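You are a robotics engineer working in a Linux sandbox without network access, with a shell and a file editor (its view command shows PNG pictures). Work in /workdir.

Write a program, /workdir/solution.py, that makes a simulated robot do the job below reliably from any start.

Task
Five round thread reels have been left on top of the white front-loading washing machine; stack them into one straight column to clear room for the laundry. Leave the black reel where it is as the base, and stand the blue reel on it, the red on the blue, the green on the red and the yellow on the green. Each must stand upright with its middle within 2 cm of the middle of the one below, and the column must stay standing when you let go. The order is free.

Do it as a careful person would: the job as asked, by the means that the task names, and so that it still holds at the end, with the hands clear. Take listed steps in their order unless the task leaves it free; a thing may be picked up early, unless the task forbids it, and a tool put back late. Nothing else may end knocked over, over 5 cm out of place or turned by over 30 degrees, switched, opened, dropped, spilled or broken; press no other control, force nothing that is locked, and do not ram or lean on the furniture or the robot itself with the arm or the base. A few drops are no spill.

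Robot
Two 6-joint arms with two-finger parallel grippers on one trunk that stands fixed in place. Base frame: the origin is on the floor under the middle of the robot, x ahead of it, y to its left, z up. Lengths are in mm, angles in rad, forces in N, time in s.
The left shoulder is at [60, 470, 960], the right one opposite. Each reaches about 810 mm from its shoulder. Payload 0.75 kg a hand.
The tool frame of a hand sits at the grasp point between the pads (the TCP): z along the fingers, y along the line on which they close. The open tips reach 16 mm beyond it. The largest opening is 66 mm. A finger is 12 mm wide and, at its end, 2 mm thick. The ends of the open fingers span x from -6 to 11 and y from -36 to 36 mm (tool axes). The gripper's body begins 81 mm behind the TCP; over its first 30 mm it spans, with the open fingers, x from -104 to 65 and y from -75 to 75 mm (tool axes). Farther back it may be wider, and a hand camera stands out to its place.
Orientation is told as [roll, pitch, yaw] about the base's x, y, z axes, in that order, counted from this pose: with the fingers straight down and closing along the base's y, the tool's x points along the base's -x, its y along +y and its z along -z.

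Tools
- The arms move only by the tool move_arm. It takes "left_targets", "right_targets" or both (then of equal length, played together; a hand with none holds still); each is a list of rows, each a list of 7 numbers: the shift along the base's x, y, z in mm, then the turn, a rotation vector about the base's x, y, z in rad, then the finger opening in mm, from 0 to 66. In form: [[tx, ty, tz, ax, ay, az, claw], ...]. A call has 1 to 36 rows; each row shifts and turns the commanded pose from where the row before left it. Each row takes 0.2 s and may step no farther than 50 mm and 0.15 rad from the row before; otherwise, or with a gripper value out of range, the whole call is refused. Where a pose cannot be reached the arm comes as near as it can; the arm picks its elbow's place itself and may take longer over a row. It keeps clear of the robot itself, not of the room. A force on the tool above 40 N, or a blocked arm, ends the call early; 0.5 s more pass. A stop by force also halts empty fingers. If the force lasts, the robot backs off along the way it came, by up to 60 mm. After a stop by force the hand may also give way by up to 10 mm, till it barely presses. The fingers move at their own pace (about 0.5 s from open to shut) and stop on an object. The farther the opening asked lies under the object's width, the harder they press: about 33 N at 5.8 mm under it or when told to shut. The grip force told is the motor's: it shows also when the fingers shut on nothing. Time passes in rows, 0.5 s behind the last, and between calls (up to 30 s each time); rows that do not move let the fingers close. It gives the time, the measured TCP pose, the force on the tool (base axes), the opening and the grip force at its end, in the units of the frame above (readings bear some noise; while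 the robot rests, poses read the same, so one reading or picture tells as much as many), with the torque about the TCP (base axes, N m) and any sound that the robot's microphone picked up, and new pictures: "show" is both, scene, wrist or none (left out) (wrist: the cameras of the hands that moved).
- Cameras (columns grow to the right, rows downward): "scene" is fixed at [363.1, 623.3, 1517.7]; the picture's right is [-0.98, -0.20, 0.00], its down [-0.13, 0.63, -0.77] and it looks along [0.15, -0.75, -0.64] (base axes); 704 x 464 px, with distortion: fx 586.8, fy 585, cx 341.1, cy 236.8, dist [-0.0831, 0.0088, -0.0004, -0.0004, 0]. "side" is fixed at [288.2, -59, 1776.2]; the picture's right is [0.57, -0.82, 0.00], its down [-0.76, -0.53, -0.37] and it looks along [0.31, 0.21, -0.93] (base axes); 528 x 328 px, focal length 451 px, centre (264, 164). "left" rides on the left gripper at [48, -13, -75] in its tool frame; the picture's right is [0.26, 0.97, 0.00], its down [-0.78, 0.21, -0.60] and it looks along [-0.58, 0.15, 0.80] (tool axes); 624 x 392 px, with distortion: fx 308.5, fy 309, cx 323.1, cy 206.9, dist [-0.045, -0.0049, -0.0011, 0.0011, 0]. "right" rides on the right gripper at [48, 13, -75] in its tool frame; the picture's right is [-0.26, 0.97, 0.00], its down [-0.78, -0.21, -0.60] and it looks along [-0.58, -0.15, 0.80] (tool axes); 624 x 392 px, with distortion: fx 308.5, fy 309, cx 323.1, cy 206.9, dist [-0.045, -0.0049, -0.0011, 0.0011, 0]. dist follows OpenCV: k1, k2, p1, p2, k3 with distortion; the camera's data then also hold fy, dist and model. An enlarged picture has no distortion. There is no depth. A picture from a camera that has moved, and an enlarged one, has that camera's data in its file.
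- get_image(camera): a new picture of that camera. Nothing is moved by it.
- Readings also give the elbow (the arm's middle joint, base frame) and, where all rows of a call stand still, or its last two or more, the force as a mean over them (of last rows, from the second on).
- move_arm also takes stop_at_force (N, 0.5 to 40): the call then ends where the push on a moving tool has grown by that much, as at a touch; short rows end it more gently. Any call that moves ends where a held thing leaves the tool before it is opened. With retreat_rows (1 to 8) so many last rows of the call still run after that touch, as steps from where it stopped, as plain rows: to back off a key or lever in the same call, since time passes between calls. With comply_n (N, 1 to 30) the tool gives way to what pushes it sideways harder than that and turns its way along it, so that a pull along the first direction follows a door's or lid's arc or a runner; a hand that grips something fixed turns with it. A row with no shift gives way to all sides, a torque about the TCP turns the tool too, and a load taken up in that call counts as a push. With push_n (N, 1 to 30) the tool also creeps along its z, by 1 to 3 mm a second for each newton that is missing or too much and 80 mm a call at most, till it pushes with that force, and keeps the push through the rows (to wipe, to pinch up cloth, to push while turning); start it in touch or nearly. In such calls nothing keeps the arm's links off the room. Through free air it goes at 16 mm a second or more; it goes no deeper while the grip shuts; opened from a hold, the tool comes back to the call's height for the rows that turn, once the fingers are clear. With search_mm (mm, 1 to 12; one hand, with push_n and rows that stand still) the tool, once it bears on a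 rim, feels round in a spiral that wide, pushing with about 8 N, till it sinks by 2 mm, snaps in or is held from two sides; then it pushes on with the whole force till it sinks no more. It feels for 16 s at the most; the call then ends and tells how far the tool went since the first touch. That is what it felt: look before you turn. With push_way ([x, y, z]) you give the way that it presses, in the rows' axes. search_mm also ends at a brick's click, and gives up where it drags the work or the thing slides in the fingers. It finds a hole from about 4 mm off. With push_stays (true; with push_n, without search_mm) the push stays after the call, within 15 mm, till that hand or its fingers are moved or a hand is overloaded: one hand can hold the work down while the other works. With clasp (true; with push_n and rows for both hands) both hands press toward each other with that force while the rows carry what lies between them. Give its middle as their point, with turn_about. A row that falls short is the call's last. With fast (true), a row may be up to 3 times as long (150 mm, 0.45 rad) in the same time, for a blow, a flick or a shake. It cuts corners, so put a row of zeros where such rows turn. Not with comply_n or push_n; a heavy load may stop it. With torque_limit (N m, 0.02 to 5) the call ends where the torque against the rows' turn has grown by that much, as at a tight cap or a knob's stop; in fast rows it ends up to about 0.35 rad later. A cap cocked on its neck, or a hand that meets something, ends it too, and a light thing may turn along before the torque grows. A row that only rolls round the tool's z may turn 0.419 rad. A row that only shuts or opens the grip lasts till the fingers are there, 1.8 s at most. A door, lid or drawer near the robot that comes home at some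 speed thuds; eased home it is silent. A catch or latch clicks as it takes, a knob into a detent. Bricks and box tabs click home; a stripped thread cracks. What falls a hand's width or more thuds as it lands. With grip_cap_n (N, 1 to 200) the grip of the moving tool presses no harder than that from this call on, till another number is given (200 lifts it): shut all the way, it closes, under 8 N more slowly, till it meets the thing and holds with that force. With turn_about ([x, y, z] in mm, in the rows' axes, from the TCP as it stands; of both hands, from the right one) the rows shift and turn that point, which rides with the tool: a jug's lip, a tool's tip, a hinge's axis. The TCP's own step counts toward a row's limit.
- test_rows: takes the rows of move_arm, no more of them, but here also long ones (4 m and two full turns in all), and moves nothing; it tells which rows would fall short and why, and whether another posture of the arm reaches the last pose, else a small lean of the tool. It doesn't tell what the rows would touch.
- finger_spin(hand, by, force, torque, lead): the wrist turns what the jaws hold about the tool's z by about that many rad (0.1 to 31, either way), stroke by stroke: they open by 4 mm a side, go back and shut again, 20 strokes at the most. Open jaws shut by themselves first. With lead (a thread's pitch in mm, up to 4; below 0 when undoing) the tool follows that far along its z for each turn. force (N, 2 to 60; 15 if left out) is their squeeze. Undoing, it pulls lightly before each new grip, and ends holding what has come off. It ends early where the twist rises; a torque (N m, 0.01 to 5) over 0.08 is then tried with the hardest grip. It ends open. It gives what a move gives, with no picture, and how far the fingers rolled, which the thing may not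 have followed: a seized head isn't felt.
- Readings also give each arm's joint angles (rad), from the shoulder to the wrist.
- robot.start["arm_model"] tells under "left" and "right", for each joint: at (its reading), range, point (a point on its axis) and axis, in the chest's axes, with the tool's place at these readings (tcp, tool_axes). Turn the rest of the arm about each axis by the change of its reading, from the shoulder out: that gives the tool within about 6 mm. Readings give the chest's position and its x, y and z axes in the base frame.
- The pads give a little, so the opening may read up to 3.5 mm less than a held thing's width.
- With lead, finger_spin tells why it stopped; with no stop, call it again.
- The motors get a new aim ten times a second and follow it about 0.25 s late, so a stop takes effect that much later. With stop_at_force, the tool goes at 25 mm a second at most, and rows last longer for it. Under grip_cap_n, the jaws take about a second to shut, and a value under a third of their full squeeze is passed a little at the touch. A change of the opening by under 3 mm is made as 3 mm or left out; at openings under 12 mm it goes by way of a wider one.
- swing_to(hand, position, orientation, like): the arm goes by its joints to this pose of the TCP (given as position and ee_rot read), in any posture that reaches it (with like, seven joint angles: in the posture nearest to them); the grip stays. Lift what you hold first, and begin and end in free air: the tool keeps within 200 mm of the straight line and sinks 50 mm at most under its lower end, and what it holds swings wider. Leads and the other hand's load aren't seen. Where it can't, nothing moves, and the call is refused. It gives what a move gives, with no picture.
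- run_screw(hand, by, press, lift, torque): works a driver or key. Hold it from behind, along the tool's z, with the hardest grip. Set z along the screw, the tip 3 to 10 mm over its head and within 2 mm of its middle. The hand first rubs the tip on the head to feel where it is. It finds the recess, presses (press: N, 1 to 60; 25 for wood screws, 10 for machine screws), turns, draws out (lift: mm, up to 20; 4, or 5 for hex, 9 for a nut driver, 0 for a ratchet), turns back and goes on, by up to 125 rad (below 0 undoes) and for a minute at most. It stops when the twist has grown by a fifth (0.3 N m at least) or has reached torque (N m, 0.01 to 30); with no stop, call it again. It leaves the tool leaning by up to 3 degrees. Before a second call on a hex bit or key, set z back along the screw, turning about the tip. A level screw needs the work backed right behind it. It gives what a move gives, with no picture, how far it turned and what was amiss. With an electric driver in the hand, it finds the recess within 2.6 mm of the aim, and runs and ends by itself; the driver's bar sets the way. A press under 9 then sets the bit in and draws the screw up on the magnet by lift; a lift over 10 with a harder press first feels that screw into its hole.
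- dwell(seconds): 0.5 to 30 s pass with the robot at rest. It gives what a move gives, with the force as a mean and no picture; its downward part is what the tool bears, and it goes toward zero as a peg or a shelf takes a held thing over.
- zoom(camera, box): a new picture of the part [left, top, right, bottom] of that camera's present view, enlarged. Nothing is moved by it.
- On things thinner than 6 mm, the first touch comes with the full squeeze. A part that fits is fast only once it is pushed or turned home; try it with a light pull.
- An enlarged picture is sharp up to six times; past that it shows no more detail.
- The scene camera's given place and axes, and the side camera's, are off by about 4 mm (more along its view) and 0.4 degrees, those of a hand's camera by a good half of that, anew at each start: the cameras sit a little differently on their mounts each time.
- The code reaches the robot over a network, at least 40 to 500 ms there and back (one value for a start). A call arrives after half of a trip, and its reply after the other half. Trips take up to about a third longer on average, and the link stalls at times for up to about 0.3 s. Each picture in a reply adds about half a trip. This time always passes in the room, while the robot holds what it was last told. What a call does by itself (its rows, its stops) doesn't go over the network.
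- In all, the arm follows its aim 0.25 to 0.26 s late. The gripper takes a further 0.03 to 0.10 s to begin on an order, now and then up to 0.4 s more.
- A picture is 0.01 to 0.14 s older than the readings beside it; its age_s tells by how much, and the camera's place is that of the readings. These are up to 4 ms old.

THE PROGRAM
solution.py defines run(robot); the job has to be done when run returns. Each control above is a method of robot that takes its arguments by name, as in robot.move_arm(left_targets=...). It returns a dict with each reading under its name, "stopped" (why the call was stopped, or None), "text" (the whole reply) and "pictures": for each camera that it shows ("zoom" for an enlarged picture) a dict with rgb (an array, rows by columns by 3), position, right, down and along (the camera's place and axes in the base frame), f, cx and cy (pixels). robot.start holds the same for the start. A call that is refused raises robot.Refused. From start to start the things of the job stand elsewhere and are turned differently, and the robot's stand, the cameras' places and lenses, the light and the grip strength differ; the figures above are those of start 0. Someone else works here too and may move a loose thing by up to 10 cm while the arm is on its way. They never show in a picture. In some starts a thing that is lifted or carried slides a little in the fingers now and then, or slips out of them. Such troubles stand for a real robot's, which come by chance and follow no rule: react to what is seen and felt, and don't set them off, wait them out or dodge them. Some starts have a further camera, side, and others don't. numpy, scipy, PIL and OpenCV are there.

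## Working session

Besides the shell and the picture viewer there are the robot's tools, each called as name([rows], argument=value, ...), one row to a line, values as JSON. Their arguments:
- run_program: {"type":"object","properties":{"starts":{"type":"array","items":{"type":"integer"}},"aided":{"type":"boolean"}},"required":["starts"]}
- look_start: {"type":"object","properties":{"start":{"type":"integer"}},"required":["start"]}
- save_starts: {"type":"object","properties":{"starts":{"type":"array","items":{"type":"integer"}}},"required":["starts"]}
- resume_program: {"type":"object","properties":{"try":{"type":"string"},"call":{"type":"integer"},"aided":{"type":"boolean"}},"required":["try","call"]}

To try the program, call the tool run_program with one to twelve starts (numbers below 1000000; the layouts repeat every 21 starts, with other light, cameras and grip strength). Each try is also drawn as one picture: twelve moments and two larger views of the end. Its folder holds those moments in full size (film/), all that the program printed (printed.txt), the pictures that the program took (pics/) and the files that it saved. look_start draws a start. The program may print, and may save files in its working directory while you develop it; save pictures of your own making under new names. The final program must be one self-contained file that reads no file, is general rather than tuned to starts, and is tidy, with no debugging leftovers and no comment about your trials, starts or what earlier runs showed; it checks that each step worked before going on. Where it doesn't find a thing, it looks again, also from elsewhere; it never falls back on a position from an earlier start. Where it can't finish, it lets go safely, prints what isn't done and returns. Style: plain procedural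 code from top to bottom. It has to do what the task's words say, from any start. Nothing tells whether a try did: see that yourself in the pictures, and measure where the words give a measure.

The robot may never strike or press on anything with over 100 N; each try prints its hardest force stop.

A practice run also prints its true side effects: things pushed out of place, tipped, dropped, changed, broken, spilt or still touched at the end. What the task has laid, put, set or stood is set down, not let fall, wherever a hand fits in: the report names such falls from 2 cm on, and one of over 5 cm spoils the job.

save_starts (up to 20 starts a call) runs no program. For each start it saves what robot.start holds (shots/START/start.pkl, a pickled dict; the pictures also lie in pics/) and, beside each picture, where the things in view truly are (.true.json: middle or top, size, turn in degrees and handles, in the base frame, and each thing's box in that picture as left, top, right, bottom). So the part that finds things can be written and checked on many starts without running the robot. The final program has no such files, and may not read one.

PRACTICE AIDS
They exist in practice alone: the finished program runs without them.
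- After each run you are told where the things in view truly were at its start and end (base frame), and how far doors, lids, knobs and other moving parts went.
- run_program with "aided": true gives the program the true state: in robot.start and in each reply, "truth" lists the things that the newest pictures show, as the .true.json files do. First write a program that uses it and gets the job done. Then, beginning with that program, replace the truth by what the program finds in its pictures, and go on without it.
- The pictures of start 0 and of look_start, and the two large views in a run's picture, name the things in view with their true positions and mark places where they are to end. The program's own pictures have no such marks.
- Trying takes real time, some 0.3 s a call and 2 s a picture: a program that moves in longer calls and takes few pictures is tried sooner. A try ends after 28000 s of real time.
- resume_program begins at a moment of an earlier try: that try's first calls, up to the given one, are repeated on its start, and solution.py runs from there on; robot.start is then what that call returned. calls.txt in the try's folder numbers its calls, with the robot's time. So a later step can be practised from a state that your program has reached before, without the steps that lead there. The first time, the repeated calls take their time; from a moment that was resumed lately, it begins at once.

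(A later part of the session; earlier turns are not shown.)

run_program(starts=[26,47,23,25,30,32,33,34,36,37,38,21])

```text
start 26: the program ran to its end; ended at 405 s after 269 calls; force stops 0; side effects: none; picture: runs/015_start26/film.png
truly, at the start (base frame, mm): thread reel middle [467.0, 46.0, 877.0], turned -15.0 degrees; thread reel middle [523.0, -99.0, 877.0], turned -30.0 degrees; thread reel middle [470.0, -159.0, 877.0], turned -35.0 degrees; thread reel middle [592.0, 16.0, 877.0], turned 3.0 degrees; thread reel middle [588.0, -192.0, 877.0], turned 179.0 degrees; cork middle [422.0, -300.0, 865.0], turned -90.0 degrees; washing machine program dial middle [372.0, -75.0, 776.0], turned to 0.0 degrees (shut 0.0, open 315.0); washing machine power button middle [380.0, -230.0, 760.0], slid to -0.0 (shut 0.0, open 2.0); washing machine start button middle [380.0, -335.0, 760.0], slid to -0.0 (shut 0.0, open 2.0); washing machine soap drawer middle [463.0, 106.0, 770.0], slid to 0.0 (shut 0.0, open 200.0); spin dryer lid middle [675.0, 520.0, 808.0], turned to -0.0 degrees (shut 0.0, open 92.0)
truly, at the end (base frame, mm): thread reel middle [522.0, -100.0, 932.0], turned -29.0 degrees; thread reel middle [523.0, -99.0, 877.0], turned -30.0 degrees; thread reel middle [521.0, -100.0, 987.0], turned -7.0 degrees; thread reel middle [522.0, -101.0, 1042.0], turned 23.0 degrees; thread reel middle [524.0, -100.0, 1097.0], turned 171.0 degrees; cork middle [422.0, -300.0, 865.0], turned -90.0 degrees; washing machine program dial middle [372.0, -75.0, 776.0], turned to 0.0 degrees (shut 0.0, open 315.0); washing machine power button middle [380.0, -230.0, 760.0], slid to -0.0 (shut 0.0, open 2.0); washing machine start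 button middle [380.0, -335.0, 760.0], slid to -0.0 (shut 0.0, open 2.0); washing machine soap drawer middle [463.0, 106.0, 770.0], slid to 0.0 (shut 0.0, open 200.0); spin dryer lid middle [675.0, 520.0, 808.0], turned to -0.0 degrees (shut 0.0, open 92.0)
truly, parts that move: washing machine program dial turns from 0 (shut) to 315 (open) degrees: 0 at the start, 0 to 0 on the way, 0 at the end; washing machine power button slides from 0 (shut) to 2 (open) mm: -0 at the start, -0 to -0 on the way, -0 at the end; washing machine start button slides from 0 (shut) to 2 (open) mm: -0 at the start, -0 to -0 on the way, -0 at the end; washing machine soap drawer slides from 0 (shut) to 200 (open) mm: 0 at the start, 0 to 0 on the way, 0 at the end; spin dryer lid turns from 0 (shut) to 92 (open) degrees: -0 at the start, -0 to -0 on the way, -0 at the end
done: the five reels stand in one column

start 47: the program ran to its end; ended at 395 s after 312 calls; force stops 0; side effects: none; picture: runs/015_start47/film.png
truly, at the start (base frame, mm): thread reel middle [467.0, 46.0, 877.0], turned -15.0 degrees; thread reel middle [523.0, -99.0, 877.0], turned -30.0 degrees; thread reel middle [470.0, -159.0, 877.0], turned -35.0 degrees; thread reel middle [592.0, 16.0, 877.0], turned 3.0 degrees; thread reel middle [588.0, -192.0, 877.0], turned 179.0 degrees; cork middle [422.0, -300.0, 865.0], turned -90.0 degrees; washing machine program dial middle [372.0, -75.0, 776.0], turned to 0.0 degrees (shut 0.0, open 315.0); washing machine power button middle [380.0, -230.0, 760.0], slid to -0.0 (shut 0.0, open 2.0); washing machine start button middle [380.0, -335.0, 760.0], slid to -0.0 (shut 0.0, open 2.0); washing machine soap drawer middle [463.0, 105.0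, 770.0], slid to 0.0 (shut 0.0, open 200.0)
truly, at the end (base frame, mm): thread reel middle [523.0, -99.0, 932.0], turned -58.0 degrees; thread reel middle [523.0, -99.0, 877.0], turned -30.0 degrees; thread reel middle [522.0, -100.0, 987.0], turned -4.0 degrees; thread reel middle [521.0, -100.0, 1042.0], turned 24.0 degrees; thread reel middle [525.0, -99.0, 1097.0], turned 173.0 degrees; cork middle [422.0, -300.0, 865.0], turned -90.0 degrees; washing machine program dial middle [372.0, -75.0, 776.0], turned to 0.0 degrees (shut 0.0, open 315.0); washing machine power button middle [380.0, -230.0, 760.0], slid to -0.0 (shut 0.0, open 2.0); washing machine start button middle [380.0, -335.0, 760.0], slid to -0.0 (shut 0.0, open 2.0); washing machine soap drawer middle [463.0, 105.0, 770.0], slid to 0.0 (shut 0.0, open 200.0)
truly, parts that move: washing machine program dial turns from 0 (shut) to 315 (open) degrees: 0 at the start, 0 to 0 on the way, 0 at the end; washing machine power button slides from 0 (shut) to 2 (open) mm: -0 at the start, -0 to -0 on the way, -0 at the end; washing machine start button slides from 0 (shut) to 2 (open) mm: -0 at the start, -0 to -0 on the way, -0 at the end; washing machine soap drawer slides from 0 (shut) to 200 (open) mm: 0 at the start, 0 to 0 on the way, 0 at the end; washing machine door turns from 0 (shut) to 130 (open) degrees: 0 at the start, 0 to 0 on the way, 0 at the end; spin dryer lid turns from 0 (shut) to 92 (open) degrees: -0 at the start, -0 to -0 on the way, -0 at the end
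looking with the hands for: black
the blue reel cannot be taken, as another stands on it
looking with the hands for: black
done: the five reels stand in one column

start 23: the program ran to its end; ended at 567 s after 289 calls; force stops 0; side effects: none; picture: runs/015_start23/film.png
truly, at the start (base frame, mm): thread reel middle [521.0, 165.0, 877.0], turned 89.0 degrees; thread reel middle [586.0, 77.0, 877.0], turned -37.0 degrees; thread reel middle [519.0, -65.0, 877.0], turned 66.0 degrees; thread reel middle [650.0, 153.0, 877.0], turned -73.0 degrees; thread reel middle [650.0, -61.0, 877.0], turned -82.0 degrees; cork middle [480.0, -158.0, 865.0], turned -90.0 degrees; washing machine program dial middle [372.0, -75.0, 776.0], turned to 0.0 degrees (shut 0.0, open 315.0); washing machine soap drawer middle [463.0, 105.0, 770.0], slid to 0.0 (shut 0.0, open 200.0); washing machine power button middle [380.0, -230.0, 760.0], slid to -0.0 (shut 0.0, open 2.0)
truly, at the end (base frame, mm): thread reel middle [585.0, 75.0, 932.0], turned 127.0 degrees; thread reel middle [586.0, 77.0, 877.0], turned -37.0 degrees; thread reel middle [588.0, 75.0, 987.0], turned 75.0 degrees; thread reel middle [587.0, 74.0, 1042.0], turned -62.0 degrees; thread reel middle [588.0, 74.0, 1097.0], turned -97.0 degrees; cork middle [480.0, -158.0, 865.0], turned -90.0 degrees; washing machine program dial middle [372.0, -75.0, 776.0], turned to 0.0 degrees (shut 0.0, open 315.0); washing machine soap drawer middle [463.0, 105.0, 770.0], slid to 0.0 (shut 0.0, open 200.0); washing machine power button middle [380.0, -230.0, 760.0], slid to -0.0 (shut 0.0, open 2.0)
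truly, parts that move: washing machine program dial turns from 0 (shut) to 315 (open) degrees: 0 at the start, 0 to 0 on the way, 0 at the end; washing machine soap drawer slides from 0 (shut) to 200 (open) mm: 0 at the start, 0 to 0 on the way, 0 at the end; washing machine power button slides from 0 (shut) to 2 (open) mm: -0 at the start, -0 to -0 on the way, -0 at the end; spin dryer lid turns from 0 (shut) to 92 (open) degrees: -0 at the start, -0 to -0 on the way, -0 at the end; spin dryer lock lever turns from 0 (shut) to 60 (open) degrees: -0 at the start, -0 to -0 on the way, -0 at the end; spin dryer power switch turns from 0 (shut) to 60 (open) degrees: -0 at the start, -0 to -0 on the way, -0 at the end
done: the five reels stand in one column

start 25: the program ran to its end; ended at 320 s after 212 calls; force stops 0; side effects: none; picture: runs/015_start25/film.png
truly, at the start (base frame, mm): thread reel middle [487.0, 111.0, 877.0], turned 65.0 degrees; thread reel middle [542.0, 34.0, 877.0], turned -104.0 degrees; thread reel middle [483.0, -156.0, 877.0], turned 44.0 degrees; thread reel middle [590.0, 139.0, 877.0], turned -75.0 degrees; thread reel middle [604.0, -168.0, 877.0], turned -24.0 degrees; cork middle [415.0, -250.0, 865.0], turned -90.0 degrees; washing machine program dial middle [372.0, -25.0, 776.0], turned to 0.0 degrees (shut 0.0, open 315.0); washing machine power button middle [380.0, -180.0, 760.0], slid to -0.0 (shut 0.0, open 2.0); washing machine start button middle [380.0, -285.0, 760.0], slid to -0.0 (shut 0.0, open 2.0); washing machine soap drawer middle [463.0, 155.0, 770.0], slid to 0.0 (shut 0.0, open 200.0)
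truly, at the end (base frame, mm): thread reel middle [542.0, 36.0, 932.0], turned 63.0 degrees; thread reel middle [542.0, 34.0, 877.0], turned -104.0 degrees; thread reel middle [542.0, 35.0, 987.0], turned 106.0 degrees; thread reel middle [541.0, 34.0, 1042.0], turned -55.0 degrees; thread reel middle [544.0, 38.0, 1097.0], turned 25.0 degrees; cork middle [415.0, -250.0, 865.0], turned -90.0 degrees; washing machine program dial middle [372.0, -25.0, 776.0], turned to 0.0 degrees (shut 0.0, open 315.0); washing machine power button middle [380.0, -180.0, 760.0], slid to -0.0 (shut 0.0, open 2.0); washing machine start button middle [380.0, -285.0, 760.0], slid to -0.0 (shut 0.0, open 2.0); washing machine soap drawer middle [463.0, 155.0, 770.0], slid to 0.0 (shut 0.0, open 200.0)
truly, parts that move: washing machine program dial turns from 0 (shut) to 315 (open) degrees: 0 at the start, 0 to 0 on the way, 0 at the end; washing machine power button slides from 0 (shut) to 2 (open) mm: -0 at the start, -0 to -0 on the way, -0 at the end; washing machine start button slides from 0 (shut) to 2 (open) mm: -0 at the start, -0 to -0 on the way, -0 at the end; washing machine soap drawer slides from 0 (shut) to 200 (open) mm: 0 at the start, 0 to 0 on the way, 0 at the end; spin dryer lid turns from 0 (shut) to 92 (open) degrees: -0 at the start, -0 to -0 on the way, -0 at the end; spin dryer power switch turns from 0 (shut) to 60 (open) degrees: -0 at the start, -0 to -0 on the way, -0 at the end
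done: the five reels stand in one column

start 30: the program ran to its end; ended at 469 s after 278 calls; force stops 0; side effects: none; picture: runs/015_start30/film.png
truly, at the start (base frame, mm): thread reel middle [526.0, 75.0, 877.0], turned 10.0 degrees; thread reel middle [586.0, -94.0, 877.0], turned 173.0 degrees; thread reel middle [533.0, -168.0, 877.0], turned 121.0 degrees; thread reel middle [641.0, 104.0, 877.0], turned -147.0 degrees; thread reel middle [656.0, -167.0, 877.0], turned 75.0 degrees; washing machine program dial middle [372.0, -125.0, 776.0], turned to 0.0 degrees (shut 0.0, open 315.0); cork middle [480.0, -296.0, 865.0], turned -90.0 degrees; washing machine power button middle [380.0, -280.0, 760.0], slid to -0.0 (shut 0.0, open 2.0); washing machine soap drawer middle [463.0, 55.0, 770.0], slid to 0.0 (shut 0.0, open 200.0); washing machine start button middle [380.0, -385.0, 760.0], slid to -0.0 (shut 0.0, open 2.0)
truly, at the end (base frame, mm): thread reel middle [585.0, -94.0, 932.0], turned -14.0 degrees; thread reel middle [587.0, -94.0, 877.0], turned 173.0 degrees; thread reel middle [584.0, -95.0, 987.0], turned 153.0 degrees; thread reel middle [584.0, -98.0, 1042.0], turned -156.0 degrees; thread reel middle [586.0, -100.0, 1097.0], turned 52.0 degrees; washing machine program dial middle [372.0, -125.0, 776.0], turned to 0.0 degrees (shut 0.0, open 315.0); cork middle [480.0, -296.0, 865.0], turned -90.0 degrees; washing machine power button middle [380.0, -280.0, 760.0], slid to -0.0 (shut 0.0, open 2.0); washing machine soap drawer middle [463.0, 55.0, 770.0], slid to 0.0 (shut 0.0, open 200.0); washing machine start button middle [380.0, -385.0, 760.0], slid to -0.0 (shut 0.0, open 2.0)
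truly, parts that move: washing machine program dial turns from 0 (shut) to 315 (open) degrees: 0 at the start, 0 to 0 on the way, 0 at the end; washing machine power button slides from 0 (shut) to 2 (open) mm: -0 at the start, -0 to -0 on the way, -0 at the end; washing machine soap drawer slides from 0 (shut) to 200 (open) mm: 0 at the start, 0 to 0 on the way, 0 at the end; washing machine start button slides from 0 (shut) to 2 (open) mm: -0 at the start, -0 to -0 on the way, -0 at the end; spin dryer lid turns from 0 (shut) to 92 (open) degrees: -0 at the start, -0 to -0 on the way, -0 at the end; spin dryer power switch turns from 0 (shut) to 60 (open) degrees: -0 at the start, -0 to -0 on the way, -0 at the end; extractor shutter lever turns from 0 (shut) to 60 (open) degrees: -0 at the start, -0 to -0 on the way, -0 at the end
done: the five reels stand in one column

start 32: the program ran to its end; ended at 469 s after 274 calls; force stops 0; side effects: none; picture: runs/015_start32/film.png
truly, at the start (base frame, mm): thread reel middle [505.0, 157.0, 877.0], turned -129.0 degrees; thread reel middle [581.0, 66.0, 877.0], turned 16.0 degrees; thread reel middle [521.0, -57.0, 877.0], turned 88.0 degrees; thread reel middle [632.0, 178.0, 877.0], turned 54.0 degrees; thread reel middle [627.0, -48.0, 877.0], turned -12.0 degrees; cork middle [480.0, -175.0, 865.0], turned -90.0 degrees; washing machine program dial middle [372.0, -75.0, 776.0], turned to 0.0 degrees (shut 0.0, open 315.0); washing machine soap drawer middle [463.0, 105.0, 770.0], slid to 0.0 (shut 0.0, open 200.0); washing machine power button middle [380.0, -230.0, 760.0], slid to -0.0 (shut 0.0, open 2.0); washing machine start button middle [380.0, -335.0, 760.0], slid to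 -0.0 (shut 0.0, open 2.0)
truly, at the end (base frame, mm): thread reel middle [582.0, 63.0, 932.0], turned -133.0 degrees; thread reel middle [582.0, 65.0, 877.0], turned 16.0 degrees; thread reel middle [580.0, 66.0, 987.0], turned 98.0 degrees; thread reel middle [580.0, 65.0, 1042.0], turned 16.0 degrees; thread reel middle [581.0, 68.0, 1097.0], turned -20.0 degrees; cork middle [480.0, -175.0, 865.0], turned -90.0 degrees; washing machine program dial middle [372.0, -75.0, 776.0], turned to 0.0 degrees (shut 0.0, open 315.0); washing machine soap drawer middle [463.0, 105.0, 770.0], slid to 0.0 (shut 0.0, open 200.0); washing machine power button middle [380.0, -230.0, 760.0], slid to -0.0 (shut 0.0, open 2.0); washing machine start button middle [380.0, -335.0, 760.0], slid to -0.0 (shut 0.0, open 2.0)
truly, parts that move: washing machine program dial turns from 0 (shut) to 315 (open) degrees: 0 at the start, 0 to 0 on the way, 0 at the end; washing machine soap drawer slides from 0 (shut) to 200 (open) mm: 0 at the start, 0 to 0 on the way, 0 at the end; washing machine power button slides from 0 (shut) to 2 (open) mm: -0 at the start, -0 to -0 on the way, -0 at the end; washing machine start button slides from 0 (shut) to 2 (open) mm: -0 at the start, -0 to -0 on the way, -0 at the end; spin dryer lid turns from 0 (shut) to 92 (open) degrees: -0 at the start, -0 to -0 on the way, -0 at the end; spin dryer lock lever turns from 0 (shut) to 60 (open) degrees: -0 at the start, -0 to -0 on the way, -0 at the end; spin dryer power switch turns from 0 (shut) to 60 (open) degrees: -0 at the start, -0 to -0 on the way, -0 at the end
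done: the five reels stand in one column

start 33: the program ran to its end; ended at 524 s after 285 calls; force stops 0; side effects: none; picture: runs/015_start33/film.png
truly, at the start (base frame, mm): thread reel middle [524.0, 190.0, 877.0], turned -31.0 degrees; thread reel middle [589.0, 68.0, 877.0], turned -25.0 degrees; thread reel middle [525.0, -157.0, 877.0], turned 20.0 degrees; thread reel middle [647.0, 186.0, 877.0], turned 162.0 degrees; thread reel middle [632.0, -186.0, 877.0], turned -41.0 degrees; washing machine program dial middle [372.0, -75.0, 776.0], turned to 0.0 degrees (shut 0.0, open 315.0); cork middle [480.0, -209.0, 865.0], turned -90.0 degrees; washing machine power button middle [380.0, -230.0, 760.0], slid to -0.0 (shut 0.0, open 2.0); washing machine soap drawer middle [463.0, 105.0, 770.0], slid to 0.0 (shut 0.0, open 200.0); washing machine start button middle [380.0, -335.0, 760.0], slid to -0.0 (shut 0.0, open 2.0)
truly, at the end (base frame, mm): thread reel middle [589.0, 67.0, 932.0], turned 4.0 degrees; thread reel middle [589.0, 68.0, 877.0], turned -25.0 degrees; thread reel middle [588.0, 67.0, 987.0], turned 9.0 degrees; thread reel middle [588.0, 67.0, 1042.0], turned 129.0 degrees; thread reel middle [591.0, 66.0, 1097.0], turned -30.0 degrees; washing machine program dial middle [372.0, -75.0, 776.0], turned to 0.0 degrees (shut 0.0, open 315.0); cork middle [480.0, -209.0, 865.0], turned -90.0 degrees; washing machine power button middle [380.0, -230.0, 760.0], slid to -0.0 (shut 0.0, open 2.0); washing machine soap drawer middle [463.0, 105.0, 770.0], slid to 0.0 (shut 0.0, open 200.0); washing machine start button middle [380.0, -335.0, 760.0], slid to -0.0 (shut 0.0, open 2.0)
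truly, parts that move: washing machine program dial turns from 0 (shut) to 315 (open) degrees: 0 at the start, 0 to 0 on the way, 0 at the end; washing machine power button slides from 0 (shut) to 2 (open) mm: -0 at the start, -0 to -0 on the way, -0 at the end; washing machine soap drawer slides from 0 (shut) to 200 (open) mm: 0 at the start, 0 to 0 on the way, 0 at the end; washing machine start button slides from 0 (shut) to 2 (open) mm: -0 at the start, -0 to -0 on the way, -0 at the end; spin dryer lid turns from 0 (shut) to 92 (open) degrees: -0 at the start, -0 to -0 on the way, -0 at the end; spin dryer lock lever turns from 0 (shut) to 60 (open) degrees: -0 at the start, -0 to -0 on the way, -0 at the end; spin dryer power switch turns from 0 (shut) to 60 (open) degrees: -0 at the start, -0 to -0 on the way, -0 at the end
done: the five reels stand in one column

start 34: the program ran to its end; ended at 614 s after 331 calls; force stops 0; side effects: none; picture: runs/015_start34/film.png
truly, at the start (base frame, mm): thread reel middle [519.0, 117.0, 877.0], turned -162.0 degrees; thread reel middle [585.0, -121.0, 877.0], turned -69.0 degrees; thread reel middle [523.0, -235.0, 877.0], turned 176.0 degrees; thread reel middle [633.0, 89.0, 877.0], turned -160.0 degrees; thread reel middle [637.0, -216.0, 877.0], turned -155.0 degrees; cork middle [480.0, -281.0, 865.0], turned -90.0 degrees; washing machine power button middle [380.0, -180.0, 760.0], slid to -0.0 (shut 0.0, open 2.0); washing machine program dial middle [372.0, -25.0, 776.0], turned to 0.0 degrees (shut 0.0, open 315.0); washing machine start button middle [380.0, -285.0, 760.0], slid to -0.0 (shut 0.0, open 2.0); spin dryer lid middle [675.0, 570.0, 808.0], turned to -0.0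 degrees (shut 0.0, open 92.0)
truly, at the end (base frame, mm): thread reel middle [581.0, -122.0, 932.0], turned -165.0 degrees; thread reel middle [585.0, -121.0, 877.0], turned -69.0 degrees; thread reel middle [582.0, -121.0, 987.0], turned 172.0 degrees; thread reel middle [583.0, -123.0, 1042.0], turned -138.0 degrees; thread reel middle [588.0, -122.0, 1097.0], turned -170.0 degrees; cork middle [480.0, -281.0, 865.0], turned -90.0 degrees; washing machine power button middle [380.0, -180.0, 760.0], slid to -0.0 (shut 0.0, open 2.0); washing machine program dial middle [372.0, -25.0, 776.0], turned to 0.0 degrees (shut 0.0, open 315.0); washing machine start button middle [380.0, -285.0, 760.0], slid to -0.0 (shut 0.0, open 2.0)
truly, parts that move: washing machine power button slides from 0 (shut) to 2 (open) mm: -0 at the start, -0 to -0 on the way, -0 at the end; washing machine program dial turns from 0 (shut) to 315 (open) degrees: 0 at the start, 0 to 0 on the way, 0 at the end; washing machine start button slides from 0 (shut) to 2 (open) mm: -0 at the start, -0 to -0 on the way, -0 at the end; spin dryer lid turns from 0 (shut) to 92 (open) degrees: -0 at the start, -0 to -0 on the way, -0 at the end; washing machine soap drawer slides from 0 (shut) to 200 (open) mm: 0 at the start, 0 to 0 on the way, 0 at the end; spin dryer power switch turns from 0 (shut) to 60 (open) degrees: -0 at the start, -0 to -0 on the way, -0 at the end
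done: the five reels stand in one column

start 36: the program ran to its end; ended at 498 s after 287 calls; force stops 0; side effects: none; picture: runs/015_start36/film.png
truly, at the start (base frame, mm): thread reel middle [536.0, 32.0, 877.0], turned 60.0 degrees; thread reel middle [617.0, -98.0, 877.0], turned -98.0 degrees; thread reel middle [533.0, -230.0, 877.0], turned -154.0 degrees; thread reel middle [637.0, 72.0, 877.0], turned -54.0 degrees; thread reel middle [638.0, -200.0, 877.0], turned 46.0 degrees; cork middle [480.0, -293.0, 865.0], turned -90.0 degrees; washing machine start button middle [380.0, -285.0, 760.0], slid to -0.0 (shut 0.0, open 2.0); washing machine power button middle [380.0, -180.0, 760.0], slid to -0.0 (shut 0.0, open 2.0); washing machine program dial middle [372.0, -25.0, 776.0], turned to 0.0 degrees (shut 0.0, open 315.0); spin dryer lid middle [675.0, 570.0, 808.0], turned to -0.0 degrees (shut 0.0, open 92.0)
truly, at the end (base frame, mm): thread reel middle [618.0, -99.0, 932.0], turned 36.0 degrees; thread reel middle [617.0, -98.0, 877.0], turned -98.0 degrees; thread reel middle [617.0, -97.0, 987.0], turned -86.0 degrees; thread reel middle [613.0, -100.0, 1042.0], turned -40.0 degrees; thread reel middle [614.0, -101.0, 1097.0], turned 22.0 degrees; cork middle [480.0, -293.0, 865.0], turned -90.0 degrees; washing machine start button middle [380.0, -285.0, 760.0], slid to -0.0 (shut 0.0, open 2.0); washing machine power button middle [380.0, -180.0, 760.0], slid to -0.0 (shut 0.0, open 2.0); washing machine program dial middle [372.0, -25.0, 776.0], turned to 0.0 degrees (shut 0.0, open 315.0); spin dryer lid middle [675.0, 570.0, 808.0], turned to -0.0 degrees (shut 0.0, open 92.0)
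truly, parts that move: washing machine start button slides from 0 (shut) to 2 (open) mm: -0 at the start, -0 to -0 on the way, -0 at the end; washing machine power button slides from 0 (shut) to 2 (open) mm: -0 at the start, -0 to -0 on the way, -0 at the end; washing machine program dial turns from 0 (shut) to 315 (open) degrees: 0 at the start, 0 to 0 on the way, 0 at the end; spin dryer lid turns from 0 (shut) to 92 (open) degrees: -0 at the start, -0 to -0 on the way, -0 at the end; washing machine soap drawer slides from 0 (shut) to 200 (open) mm: 0 at the start, 0 to 0 on the way, 0 at the end; spin dryer lock lever turns from 0 (shut) to 60 (open) degrees: -0 at the start, -0 to -0 on the way, -0 at the end
done: the five reels stand in one column

start 37: the program ran to its end; ended at 308 s after 223 calls; force stops 0; side effects: none; picture: runs/015_start37/film.png
truly, at the start (base frame, mm): thread reel middle [465.0, 26.0, 877.0], turned 149.0 degrees; thread reel middle [551.0, -103.0, 877.0], turned 50.0 degrees; thread reel middle [469.0, -208.0, 877.0], turned -68.0 degrees; thread reel middle [567.0, 60.0, 877.0], turned -90.0 degrees; thread reel middle [575.0, -179.0, 877.0], turned 84.0 degrees; cork middle [397.0, -300.0, 865.0], turned -90.0 degrees; washing machine program dial middle [372.0, -75.0, 776.0], turned to 0.0 degrees (shut 0.0, open 315.0); washing machine power button middle [380.0, -230.0, 760.0], slid to -0.0 (shut 0.0, open 2.0); washing machine start button middle [380.0, -335.0, 760.0], slid to -0.0 (shut 0.0, open 2.0); spin dryer lid middle [675.0, 520.0, 808.0], turned to -0.0 degrees (shut 0.0, open 92.0)
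truly, at the end (base frame, mm): thread reel middle [552.0, -104.0, 932.0], turned 136.0 degrees; thread reel middle [551.0, -103.0, 877.0], turned 50.0 degrees; thread reel middle [551.0, -104.0, 987.0], turned -34.0 degrees; thread reel middle [553.0, -104.0, 1042.0], turned -89.0 degrees; thread reel middle [555.0, -104.0, 1097.0], turned 53.0 degrees; cork middle [397.0, -300.0, 865.0], turned -90.0 degrees; washing machine program dial middle [372.0, -75.0, 776.0], turned to 0.0 degrees (shut 0.0, open 315.0); washing machine power button middle [380.0, -230.0, 760.0], slid to -0.0 (shut 0.0, open 2.0); spin dryer lid middle [675.0, 520.0, 808.0], turned to -0.0 degrees (shut 0.0, open 92.0)
truly, parts that move: washing machine program dial turns from 0 (shut) to 315 (open) degrees: 0 at the start, 0 to 0 on the way, 0 at the end; washing machine power button slides from 0 (shut) to 2 (open) mm: -0 at the start, -0 to -0 on the way, -0 at the end; washing machine start button slides from 0 (shut) to 2 (open) mm: -0 at the start, -0 to -0 on the way, -0 at the end; spin dryer lid turns from 0 (shut) to 92 (open) degrees: -0 at the start, -0 to -0 on the way, -0 at the end; washing machine soap drawer slides from 0 (shut) to 200 (open) mm: 0 at the start, 0 to 0 on the way, 0 at the end
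done: the five reels stand in one column

start 38: the program ran to its end; ended at 226 s after 111 calls; force stops 0; side effects: reel3 tipped; picture: runs/015_start38/film.png
truly, at the start (base frame, mm): thread reel middle [521.0, 105.0, 877.0], turned -92.0 degrees; thread reel middle [586.0, 52.0, 877.0], turned 163.0 degrees; thread reel middle [529.0, -101.0, 877.0], turned -161.0 degrees; thread reel middle [638.0, 137.0, 877.0], turned 139.0 degrees; thread reel middle [648.0, -138.0, 877.0], turned -157.0 degrees; washing machine soap drawer middle [463.0, 56.0, 770.0], slid to 0.0 (shut 0.0, open 200.0); washing machine program dial middle [372.0, -125.0, 776.0], turned to 0.0 degrees (shut 0.0, open 315.0); cork middle [480.0, -259.0, 865.0], turned -90.0 degrees; washing machine power button middle [380.0, -280.0, 760.0], slid to -0.0 (shut 0.0, open 2.0)
truly, at the end (base frame, mm): thread reel middle [592.0, 21.0, 866.0], turned 21.0 degrees; thread reel middle [585.0, 73.0, 877.0], turned 165.0 degrees; thread reel middle [529.0, -101.0, 877.0], turned -161.0 degrees; thread reel middle [638.0, 137.0, 877.0], turned 139.0 degrees; thread reel middle [648.0, -138.0, 877.0], turned -157.0 degrees; washing machine program dial middle [372.0, -125.0, 776.0], turned to 0.0 degrees (shut 0.0, open 315.0); washing machine soap drawer middle [463.0, 56.0, 770.0], slid to 0.0 (shut 0.0, open 200.0); cork middle [480.0, -259.0, 865.0], turned -90.0 degrees; washing machine power button middle [380.0, -280.0, 760.0], slid to -0.0 (shut 0.0, open 2.0)
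truly, parts that move: washing machine soap drawer slides from 0 (shut) to 200 (open) mm: 0 at the start, 0 to 0 on the way, 0 at the end; washing machine program dial turns from 0 (shut) to 315 (open) degrees: 0 at the start, 0 to 0 on the way, 0 at the end; washing machine power button slides from 0 (shut) to 2 (open) mm: -0 at the start, -0 to -0 on the way, -0 at the end; spin dryer lid turns from 0 (shut) to 92 (open) degrees: -0 at the start, -0 to -0 on the way, -0 at the end; spin dryer lock lever turns from 0 (shut) to 60 (open) degrees: -0 at the start, -0 to -0 on the way, -0 at the end; spin dryer power switch turns from 0 (shut) to 60 (open) degrees: -0 at the start, -0 to -0 on the way, -0 at the end
no clear grasp reaches the blue reel
no clear grasp reaches the blue reel
no clear grasp reaches the blue reel
no clear grasp reaches the blue reel
no clear grasp reaches the blue reel
no clear grasp reaches the blue reel
no clear grasp reaches the blue reel
no clear grasp reaches the blue reel
not done; these reels are not in the column: blue, red, green, yellow

start 21: the program ran to its end; ended at 648 s after 337 calls; force stops 1, the hardest at 40 N; side effects: none; picture: runs/015_start21/film.png
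truly, at the start (base frame, mm): thread reel middle [516.0, 212.0, 877.0], turned -73.0 degrees; thread reel middle [589.0, 24.0, 877.0], turned -98.0 degrees; thread reel middle [528.0, -104.0, 877.0], turned 92.0 degrees; thread reel middle [637.0, 216.0, 877.0], turned 111.0 degrees; thread reel middle [655.0, -143.0, 877.0], turned -61.0 degrees; cork middle [480.0, -168.0, 865.0], turned -90.0 degrees; washing machine program dial middle [372.0, -25.0, 776.0], turned to 0.0 degrees (shut 0.0, open 315.0); washing machine soap drawer middle [463.0, 155.0, 770.0], slid to 0.0 (shut 0.0, open 200.0); washing machine power button middle [380.0, -180.0, 760.0], slid to -0.0 (shut 0.0, open 2.0); washing machine start button middle [380.0, -285.0, 760.0], slid to -0.0 (shut 0.0, open 2.0)
truly, at the end (base frame, mm): thread reel middle [587.0, 26.0, 932.0], turned -42.0 degrees; thread reel middle [589.0, 24.0, 877.0], turned -98.0 degrees; thread reel middle [590.0, 23.0, 987.0], turned 105.0 degrees; thread reel middle [591.0, 24.0, 1042.0], turned 116.0 degrees; thread reel middle [589.0, 24.0, 1097.0], turned -66.0 degrees; cork middle [480.0, -168.0, 865.0], turned -90.0 degrees; washing machine program dial middle [372.0, -25.0, 776.0], turned to 0.0 degrees (shut 0.0, open 315.0); washing machine soap drawer middle [463.0, 155.0, 770.0], slid to 0.0 (shut 0.0, open 200.0); washing machine power button middle [380.0, -180.0, 760.0], slid to -0.0 (shut 0.0, open 2.0)
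truly, parts that move: washing machine program dial turns from 0 (shut) to 315 (open) degrees: 0 at the start, 0 to 0 on the way, 0 at the end; washing machine soap drawer slides from 0 (shut) to 200 (open) mm: 0 at the start, 0 to 0 on the way, 0 at the end; washing machine power button slides from 0 (shut) to 2 (open) mm: -0 at the start, -0 to -0 on the way, -0 at the end; washing machine start button slides from 0 (shut) to 2 (open) mm: -0 at the start, -0 to -0 on the way, -0 at the end; spin dryer lid turns from 0 (shut) to 92 (open) degrees: -0 at the start, -0 to -0 on the way, -0 at the end; spin dryer lock lever turns from 0 (shut) to 60 (open) degrees: -0 at the start, -0 to -0 on the way, -0 at the end; spin dryer power switch turns from 0 (shut) to 60 (open) degrees: -0 at the start, -0 to -0 on the way, -0 at the end; extractor shutter lever turns from 0 (shut) to 60 (open) degrees: -0 at the start, -0 to -0 on the way, -0 at the end
the yellow reel could not be lined up with the green one
!!! call 287 t 542.6 stopped in row 1 (right hand): the force on the tool passed its limit at 40 N (the readings are from after the stop); the commanded pose is now the measured one []
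the right arm was stopped: stopped in row 1 (right hand): the force on the tool passed its limit at 40 N (the readings are from after the stop); the commanded pose is now the measured one
done: the five reels stand in one column
```

```bash
cd /workdir && cp -r src exp/src_run015 && cat runs/015_start38/log.txt | cut -c1-260 | head -120
```

```text
   confirm black #0 q0.96 v1.00 [603.  72. 900.] [594.2  59.9 882.2]
   confirm blue #1 q0.97 v1.00 [519.  99. 860.] [529.5 112.5 882.9]
   confirm red #2 q0.96 v1.00 [ 528. -111.  860.] [537.9 -93.4 880.4]
   confirm green #3 q0.93 v1.00 [627. 114. 820.] [645.5 144.9 883.1]
   confirm yellow #4 q0.90 v1.00 [ 663. -111.  900.] [ 656.7 -129.2  880.6]
SURVEY top 854.7 {'black': [594.2, 59.9, 882.2], 'blue': [529.2, 112.1, 882.2], 'red': [538.8, -91.8, 882.2], 'green': [645.2, 144.5, 882.2], 'yellow': [657.1, -127.8, 882.2]} [([489.0, -252.0, 870.0], 18.0)]
PLAN blue left pitch 45 swing -30 direct rate 22.2 cpu 0.7
      move l 1 by [ 177.    38.7 -101.5] err [-0.4 -0.2  1.3] [ 0.2 -0.1  0.1] lag [ 4.  2. -1. -9. -4.  9.] q [ 1.15  1.53 -0.75  0.79  1.25] F 7 t 16.8
   reg blue 45 True #10 q0.89 v1.00 dshift [-1.1  9.6  1.2] shift [-1.1  9.6  1.2] tilt [1.7 0.5 0. ]
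      move l 1 by [ 1.5 -9.4 -2.5] err [ 0.5  1.1 -0.5] [ 0.5 -0.4 -0.3] lag [-2.  2. -2. -9. -1.  4.] q [ 1.14  1.53 -0.8   0.77  1.29] F 7 t 18.6
   reg blue 14 True #11 q0.91 v1.00 dshift [-0.1  0.1  0. ] shift [-1.2  9.7  1.3] tilt [ 1.6  0.6 -0. ]
      move l 1 by [ 21.5 -53.5 -49.6] err [-0.3  1.7 -0.2] [ 0.2  0.  -0.2] lag [ -4.   4. -13.  -3.  -9.  -2.] q [ 0.95  1.46 -0.96  0.64  1.4 ] F 13 t 22.3
   reg blue 12 True #12 q0.82 v1.00 dshift [-0.5 -2.9 -0.1] shift [-1.8  6.8  1.2] tilt [ 1.7  0.5 -0. ]
      move l 1 by [ 11.7 -24.9 -28. ] err [-0.7 -0.3 -0.3] [-0.  -0.2  0.1] lag [ -2.   4. -16.   2.  -2.  -7.] q [ 0.85  1.38 -1.    0.58  1.42] F 16 t 25.0
   reg blue 8 True #13 q0.92 v1.00 dshift [ 0.6 -0.9 -0.1] shift [-1.2  6.   1.1] tilt [2.  0.6 0. ]
      move l 1 by [  6.9 -15.2 -17.3] err [-2.   0.8 -2. ] [ 0.2  0.2 -0. ] lag [ -1.   4. -19.   2.  -0.  -8.] q [ 0.78  1.34 -1.02  0.57  1.43] F 16 t 27.2
      move l 1 by [ 2.  -0.8  2. ] err [2.  0.1 0.4] [ 0.  -0.2  0. ] lag [ -0.   7. -12.  -3.  -1.  -0.] q [ 0.77  1.32 -1.01  0.57  1.43] F 16 t 28.4
      move l 1 by [-2.  -0.1 -0.4] err [ 1.1  0.6 -0.4] [ 0.4 -0.  -0. ] lag [ -2.  42.   5. -17.  -5.  13.] q [ 0.78  1.32 -1.    0.57  1.42] F 17 t 29.6
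   reg blue 6 True #14 q0.88 v1.00 dshift [ 0.2 -0.2 -0. ] shift [-1.   5.7  1.1] tilt [2.1 0.5 0. ]
      move l 2 by [-17.4  42.2  82.3] err [ 0.6 -1.4 -2.8] [0.2 0.  0.2] lag [ 6. 46.  0. -4.  7.  5.] q [ 1.    1.41 -0.86  0.69  1.28] F 19 t 36.5
   held #15 q0.81 v1.00 [-0.3  0.8 -0.8] pitch 43.4 roll -0.4 open 29.0
   place way: rate 23.5 swing 10 lean 0
      move l 1 by [ -68.2 -122.9   34.8] err [-0.9 -0.5 -2.4] [0.1 0.5 0. ] lag [-1.  9. -9. 12. -8. -7.] q [ 1.    1.3   0.63  0.58 -0.92] F 16 t 42.5
   held #16 q0.83 v1.00 [ 2.2  0.3 -2.3] pitch 44.7 roll 3.4 open 28.1
   reg black 40 True #17 q0.92 v1.00 dshift [7.6 1.4 6.9] shift [6.6 7.2 8. ] tilt [ 1.2 -0.7  0. ]
      move l 1 by [ 73.3  -4.8 -39.4] err [-1.6 -0.1 -2.2] [0.1 0.3 0.1] lag [ 2.  7. -8.  1. -8.  4.] q [ 0.76  1.03  0.52  0.63 -0.69] F 8 t 48.8
   held #18 q0.85 v1.00 [ 2.1  0.5 -2.4] pitch 44.9 roll 3.2 open 28.1
   reg black 18 True #19 q0.89 v1.00 dshift [-1.8 -0.3 -1. ] shift [4.9 6.9 7. ] tilt [ 1.4 -0.6  0. ]
      move l 1 by [ 33.7  -2.1 -11.2] err [-1.1 -0.  -1.7] [ 0.2  0.5 -0.1] lag [  0.   8.  -3.  12. -11. -10.] q [ 0.66  0.89  0.44  0.65 -0.59] F 8 t 55.1
   held #20 q0.85 v1.00 [ 2.2  0.4 -2.3] pitch 45.1 roll 3.2 open 28.1
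   reg black 10 True #21 q0.92 v0.86 dshift [-0.8 -0.2 -1. ] shift [4.  6.7 5.9] tilt [ 1.6 -0.7  0. ]
      move l 1 by [ 2.   0.3 19.6] err [ -1.1  -0.  -10. ] [0.7 0.8 0. ] lag [  2.  54. -11.   3.  -5.  -1.] q [ 0.66  0.85  0.41  0.69 -0.55] F 8 t 57.5
      move l 1 by [ 1.1  0.  10. ] err [-0.1  0.1  0.5] [-0.3  0.1 -0. ] lag [  1.  52. -11.   6.  -1.  -3.] q [ 0.68  0.86  0.41  0.68 -0.55] F 20 t 58.9
      move l 1 by [42.7 34.1 -6.5] err [-1.1 -0.9 -0.7] [ 0.1 -0.1 -0.1] lag [ 2.  5. -9. -3. -1.  2.] q [ 0.64  0.82  0.31  0.65 -0.4 ] F 5 t 62.4
      move l 1 by [  1.1   0.9 -11.3] err [-1.2  0.  -1.8] [ 0.3  0.2 -0.2] lag [ 2.  5. -5. -3. -2. -1.] q [ 0.63  0.84  0.32  0.63 -0.42] F 7 t 63.8
   held #22 q0.85 v1.00 [ 2.3  0.3 -2.4] pitch 45.3 roll 3.2 open 28.1
   reg black 7 True #23 q0.83 v0.48 dshift [-1.2 -1.  -0.6] shift [2.8 5.7 5.3] tilt [ 1.7 -0.7  0. ]
   SCENE blue #24 q0.47 v1.00 dshift [0.2 0.4 0. ] alone False
   FOOT beside 2.3 gap 5.5 lean 0.4
      move l 1 by [ 0.   0.  -2.5] err [ 0.2 -0.3 -1.2] [0.1 0.1 0.2] lag [ 1.  9. -1. -6. -6.  4.] q [ 0.63  0.84  0.33  0.63 -0.42] F 5 t 66.3
   held #25 q0.89 v1.00 [ 2.6  0.7 -2.3] pitch 45.1 roll 3.2 open 28.1
   reg black 7 True #26 q0.84 v0.52 dshift [-0.1 -0.4  0. ] shift [2.8 5.7 5.3] tilt [ 1.7 -0.7  0. ]
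   SCENE blue #27 q0.47 v1.00 dshift [0.2 0.4 0. ] alone False
   FOOT beside 2.2 gap 1.6 lean 0.5
      move l 1 by [ 0.   0.  -2.5] err [ 0.6 -0.5  0.3] [-0.2 -0.2 -0.1] lag [-0.  9. -2. -6.  1.  4.] q [ 0.62  0.84  0.33  0.61 -0.43] F 12 t 68.7
   held #28 q0.88 v1.00 [ 2.   0.3 -2.6] pitch 45.2 roll 3.2 open 28.1
   reg black 7 True #29 q0.85 v0.54 dshift [-0.4  0.3 -0.4] shift [2.6 6.3 4.9] tilt [ 1.4 -0.6  0. ]
   SCENE blue #30 q0.48 v1.00 dshift [-0.1 -0.5  0. ] alone False
   FOOT beside 2.7 gap -0.4 lean 0.1
      move l 1 by [-42.6  22.1  80. ] err [ 0.7 -0.5 -9. ] [0.6 1.  0.1] lag [ -1.  34.   7.   9. -15.  -6.] q [ 0.85  1.    0.32  0.71 -0.42] F 17 t 79.8
      move l 1 by [-238.1   95.5   78.9] err [-0.5 -0.4  0.9] [ 0.1 -0.1  0.1] lag [ 3. 17.  2. -3. -8.  5.] q [ 1.25  1.14  0.    1.68 -0.88] F 12 t 85.9
SURVEY top 854.7 {'black': [593.2, 80.3, 882.2], 'blue': [599.9, 29.3, 870.7, -0.36, 0.93, 0.0], 'red': [538.8, -91.8, 882.2], 'green': [645.3, 144.5, 882.2], 'yellow': [657.1, -127.7, 882.2]} [([489.0, -252.0, 870.0], 18.0)]
no clear grasp reaches the blue reel
SURVEY top 854.7 {'black': [593.2, 80.3, 882.2], 'blue': [599.9, 29.3, 870.7, -0.36, 0.93, 0.0], 'red': [538.8, -91.8, 882.2], 'green': [645.3, 144.5, 882.2], 'yellow': [657.1, -127.8, 882.2]} [([489.0, -252.0, 870.0], 18.0)]
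no clear grasp reaches the blue reel
SURVEY top 854.7 {'black': [593.2, 80.3, 882.2], 'blue': [599.9, 29.3, 870.7, -0.36, 0.93, 0.0], 'red': [538.8, -91.8, 882.2], 'green': [645.4, 144.5, 882.2], 'yellow': [657.1, -127.7, 882.2]} [([489.0, -252.0, 870.0], 18.0)]
no clear grasp reaches the blue reel
SURVEY top 854.7 {'black': [593.2, 80.3, 882.2], 'blue': [599.9, 29.3, 870.7, -0.36, 0.93, 0.0], 'red': [538.8, -91.8, 882.2], 'green': [645.3, 144.5, 882.2], 'yellow': [657.1, -127.8, 882.2]} [([489.0, -252.0, 870.0], 18.0)]
no clear grasp reaches the blue reel
SURVEY top 854.7 {'black': [593.2, 80.3, 882.2], 'blue': [599.9, 29.3, 870.7, -0.36, 0.93, 0.0], 'red': [538.8, -91.8, 882.2], 'green': [645.3, 144.5, 882.2], 'yellow': [657.1, -127.8, 882.2]} [([489.0, -252.0, 870.0], 18.0)]
no clear grasp reaches the blue reel
SURVEY top 854.7 {'black': [593.2, 80.3, 882.2], 'blue': [599.9, 29.3, 870.7, -0.36, 0.93, 0.0], 'red': [538.8, -91.8, 882.2], 'green': [645.3, 144.5, 882.2], 'yellow': [657.1, -127.7, 882.2]} [([489.0, -252.0, 870.0], 18.0)]
no clear grasp reaches the blue reel
SURVEY top 854.7 {'black': [593.2, 80.3, 882.2], 'blue': [599.9, 29.3, 870.7, -0.36, 0.93, 0.0], 'red': [538.8, -91.8, 882.2], 'green': [645.4, 144.5, 882.2], 'yellow': [657.1, -127.7, 882.2]} [([489.0, -252.0, 870.0], 18.0)]
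no clear grasp reaches the blue reel
SURVEY top 854.7 {'black': [593.2, 80.3, 882.2], 'blue': [599.9, 29.2, 870.7, -0.36, 0.93, 0.0], 'red': [538.8, -91.8, 882.2], 'green': [645.4, 144.5, 882.2], 'yellow': [657.1, -127.8, 882.2]} [([489.0, -252.0, 870.0], 18.0)]
no clear grasp reaches the blue reel
SURVEY top 854.7 {'black': [593.2, 80.3, 882.2], 'blue': [599.9, 29.3, 870.7, -0.36, 0.93, 0.0], 'red': [538.8, -91.8, 882.2], 'green': [645.4, 144.5, 882.2], 'yellow': [657.1, -127.8, 882.2]} [([489.0, -252.0, 870.0], 18.0)]
not done; these reels are not in the column: blue, red, green, yellow
```

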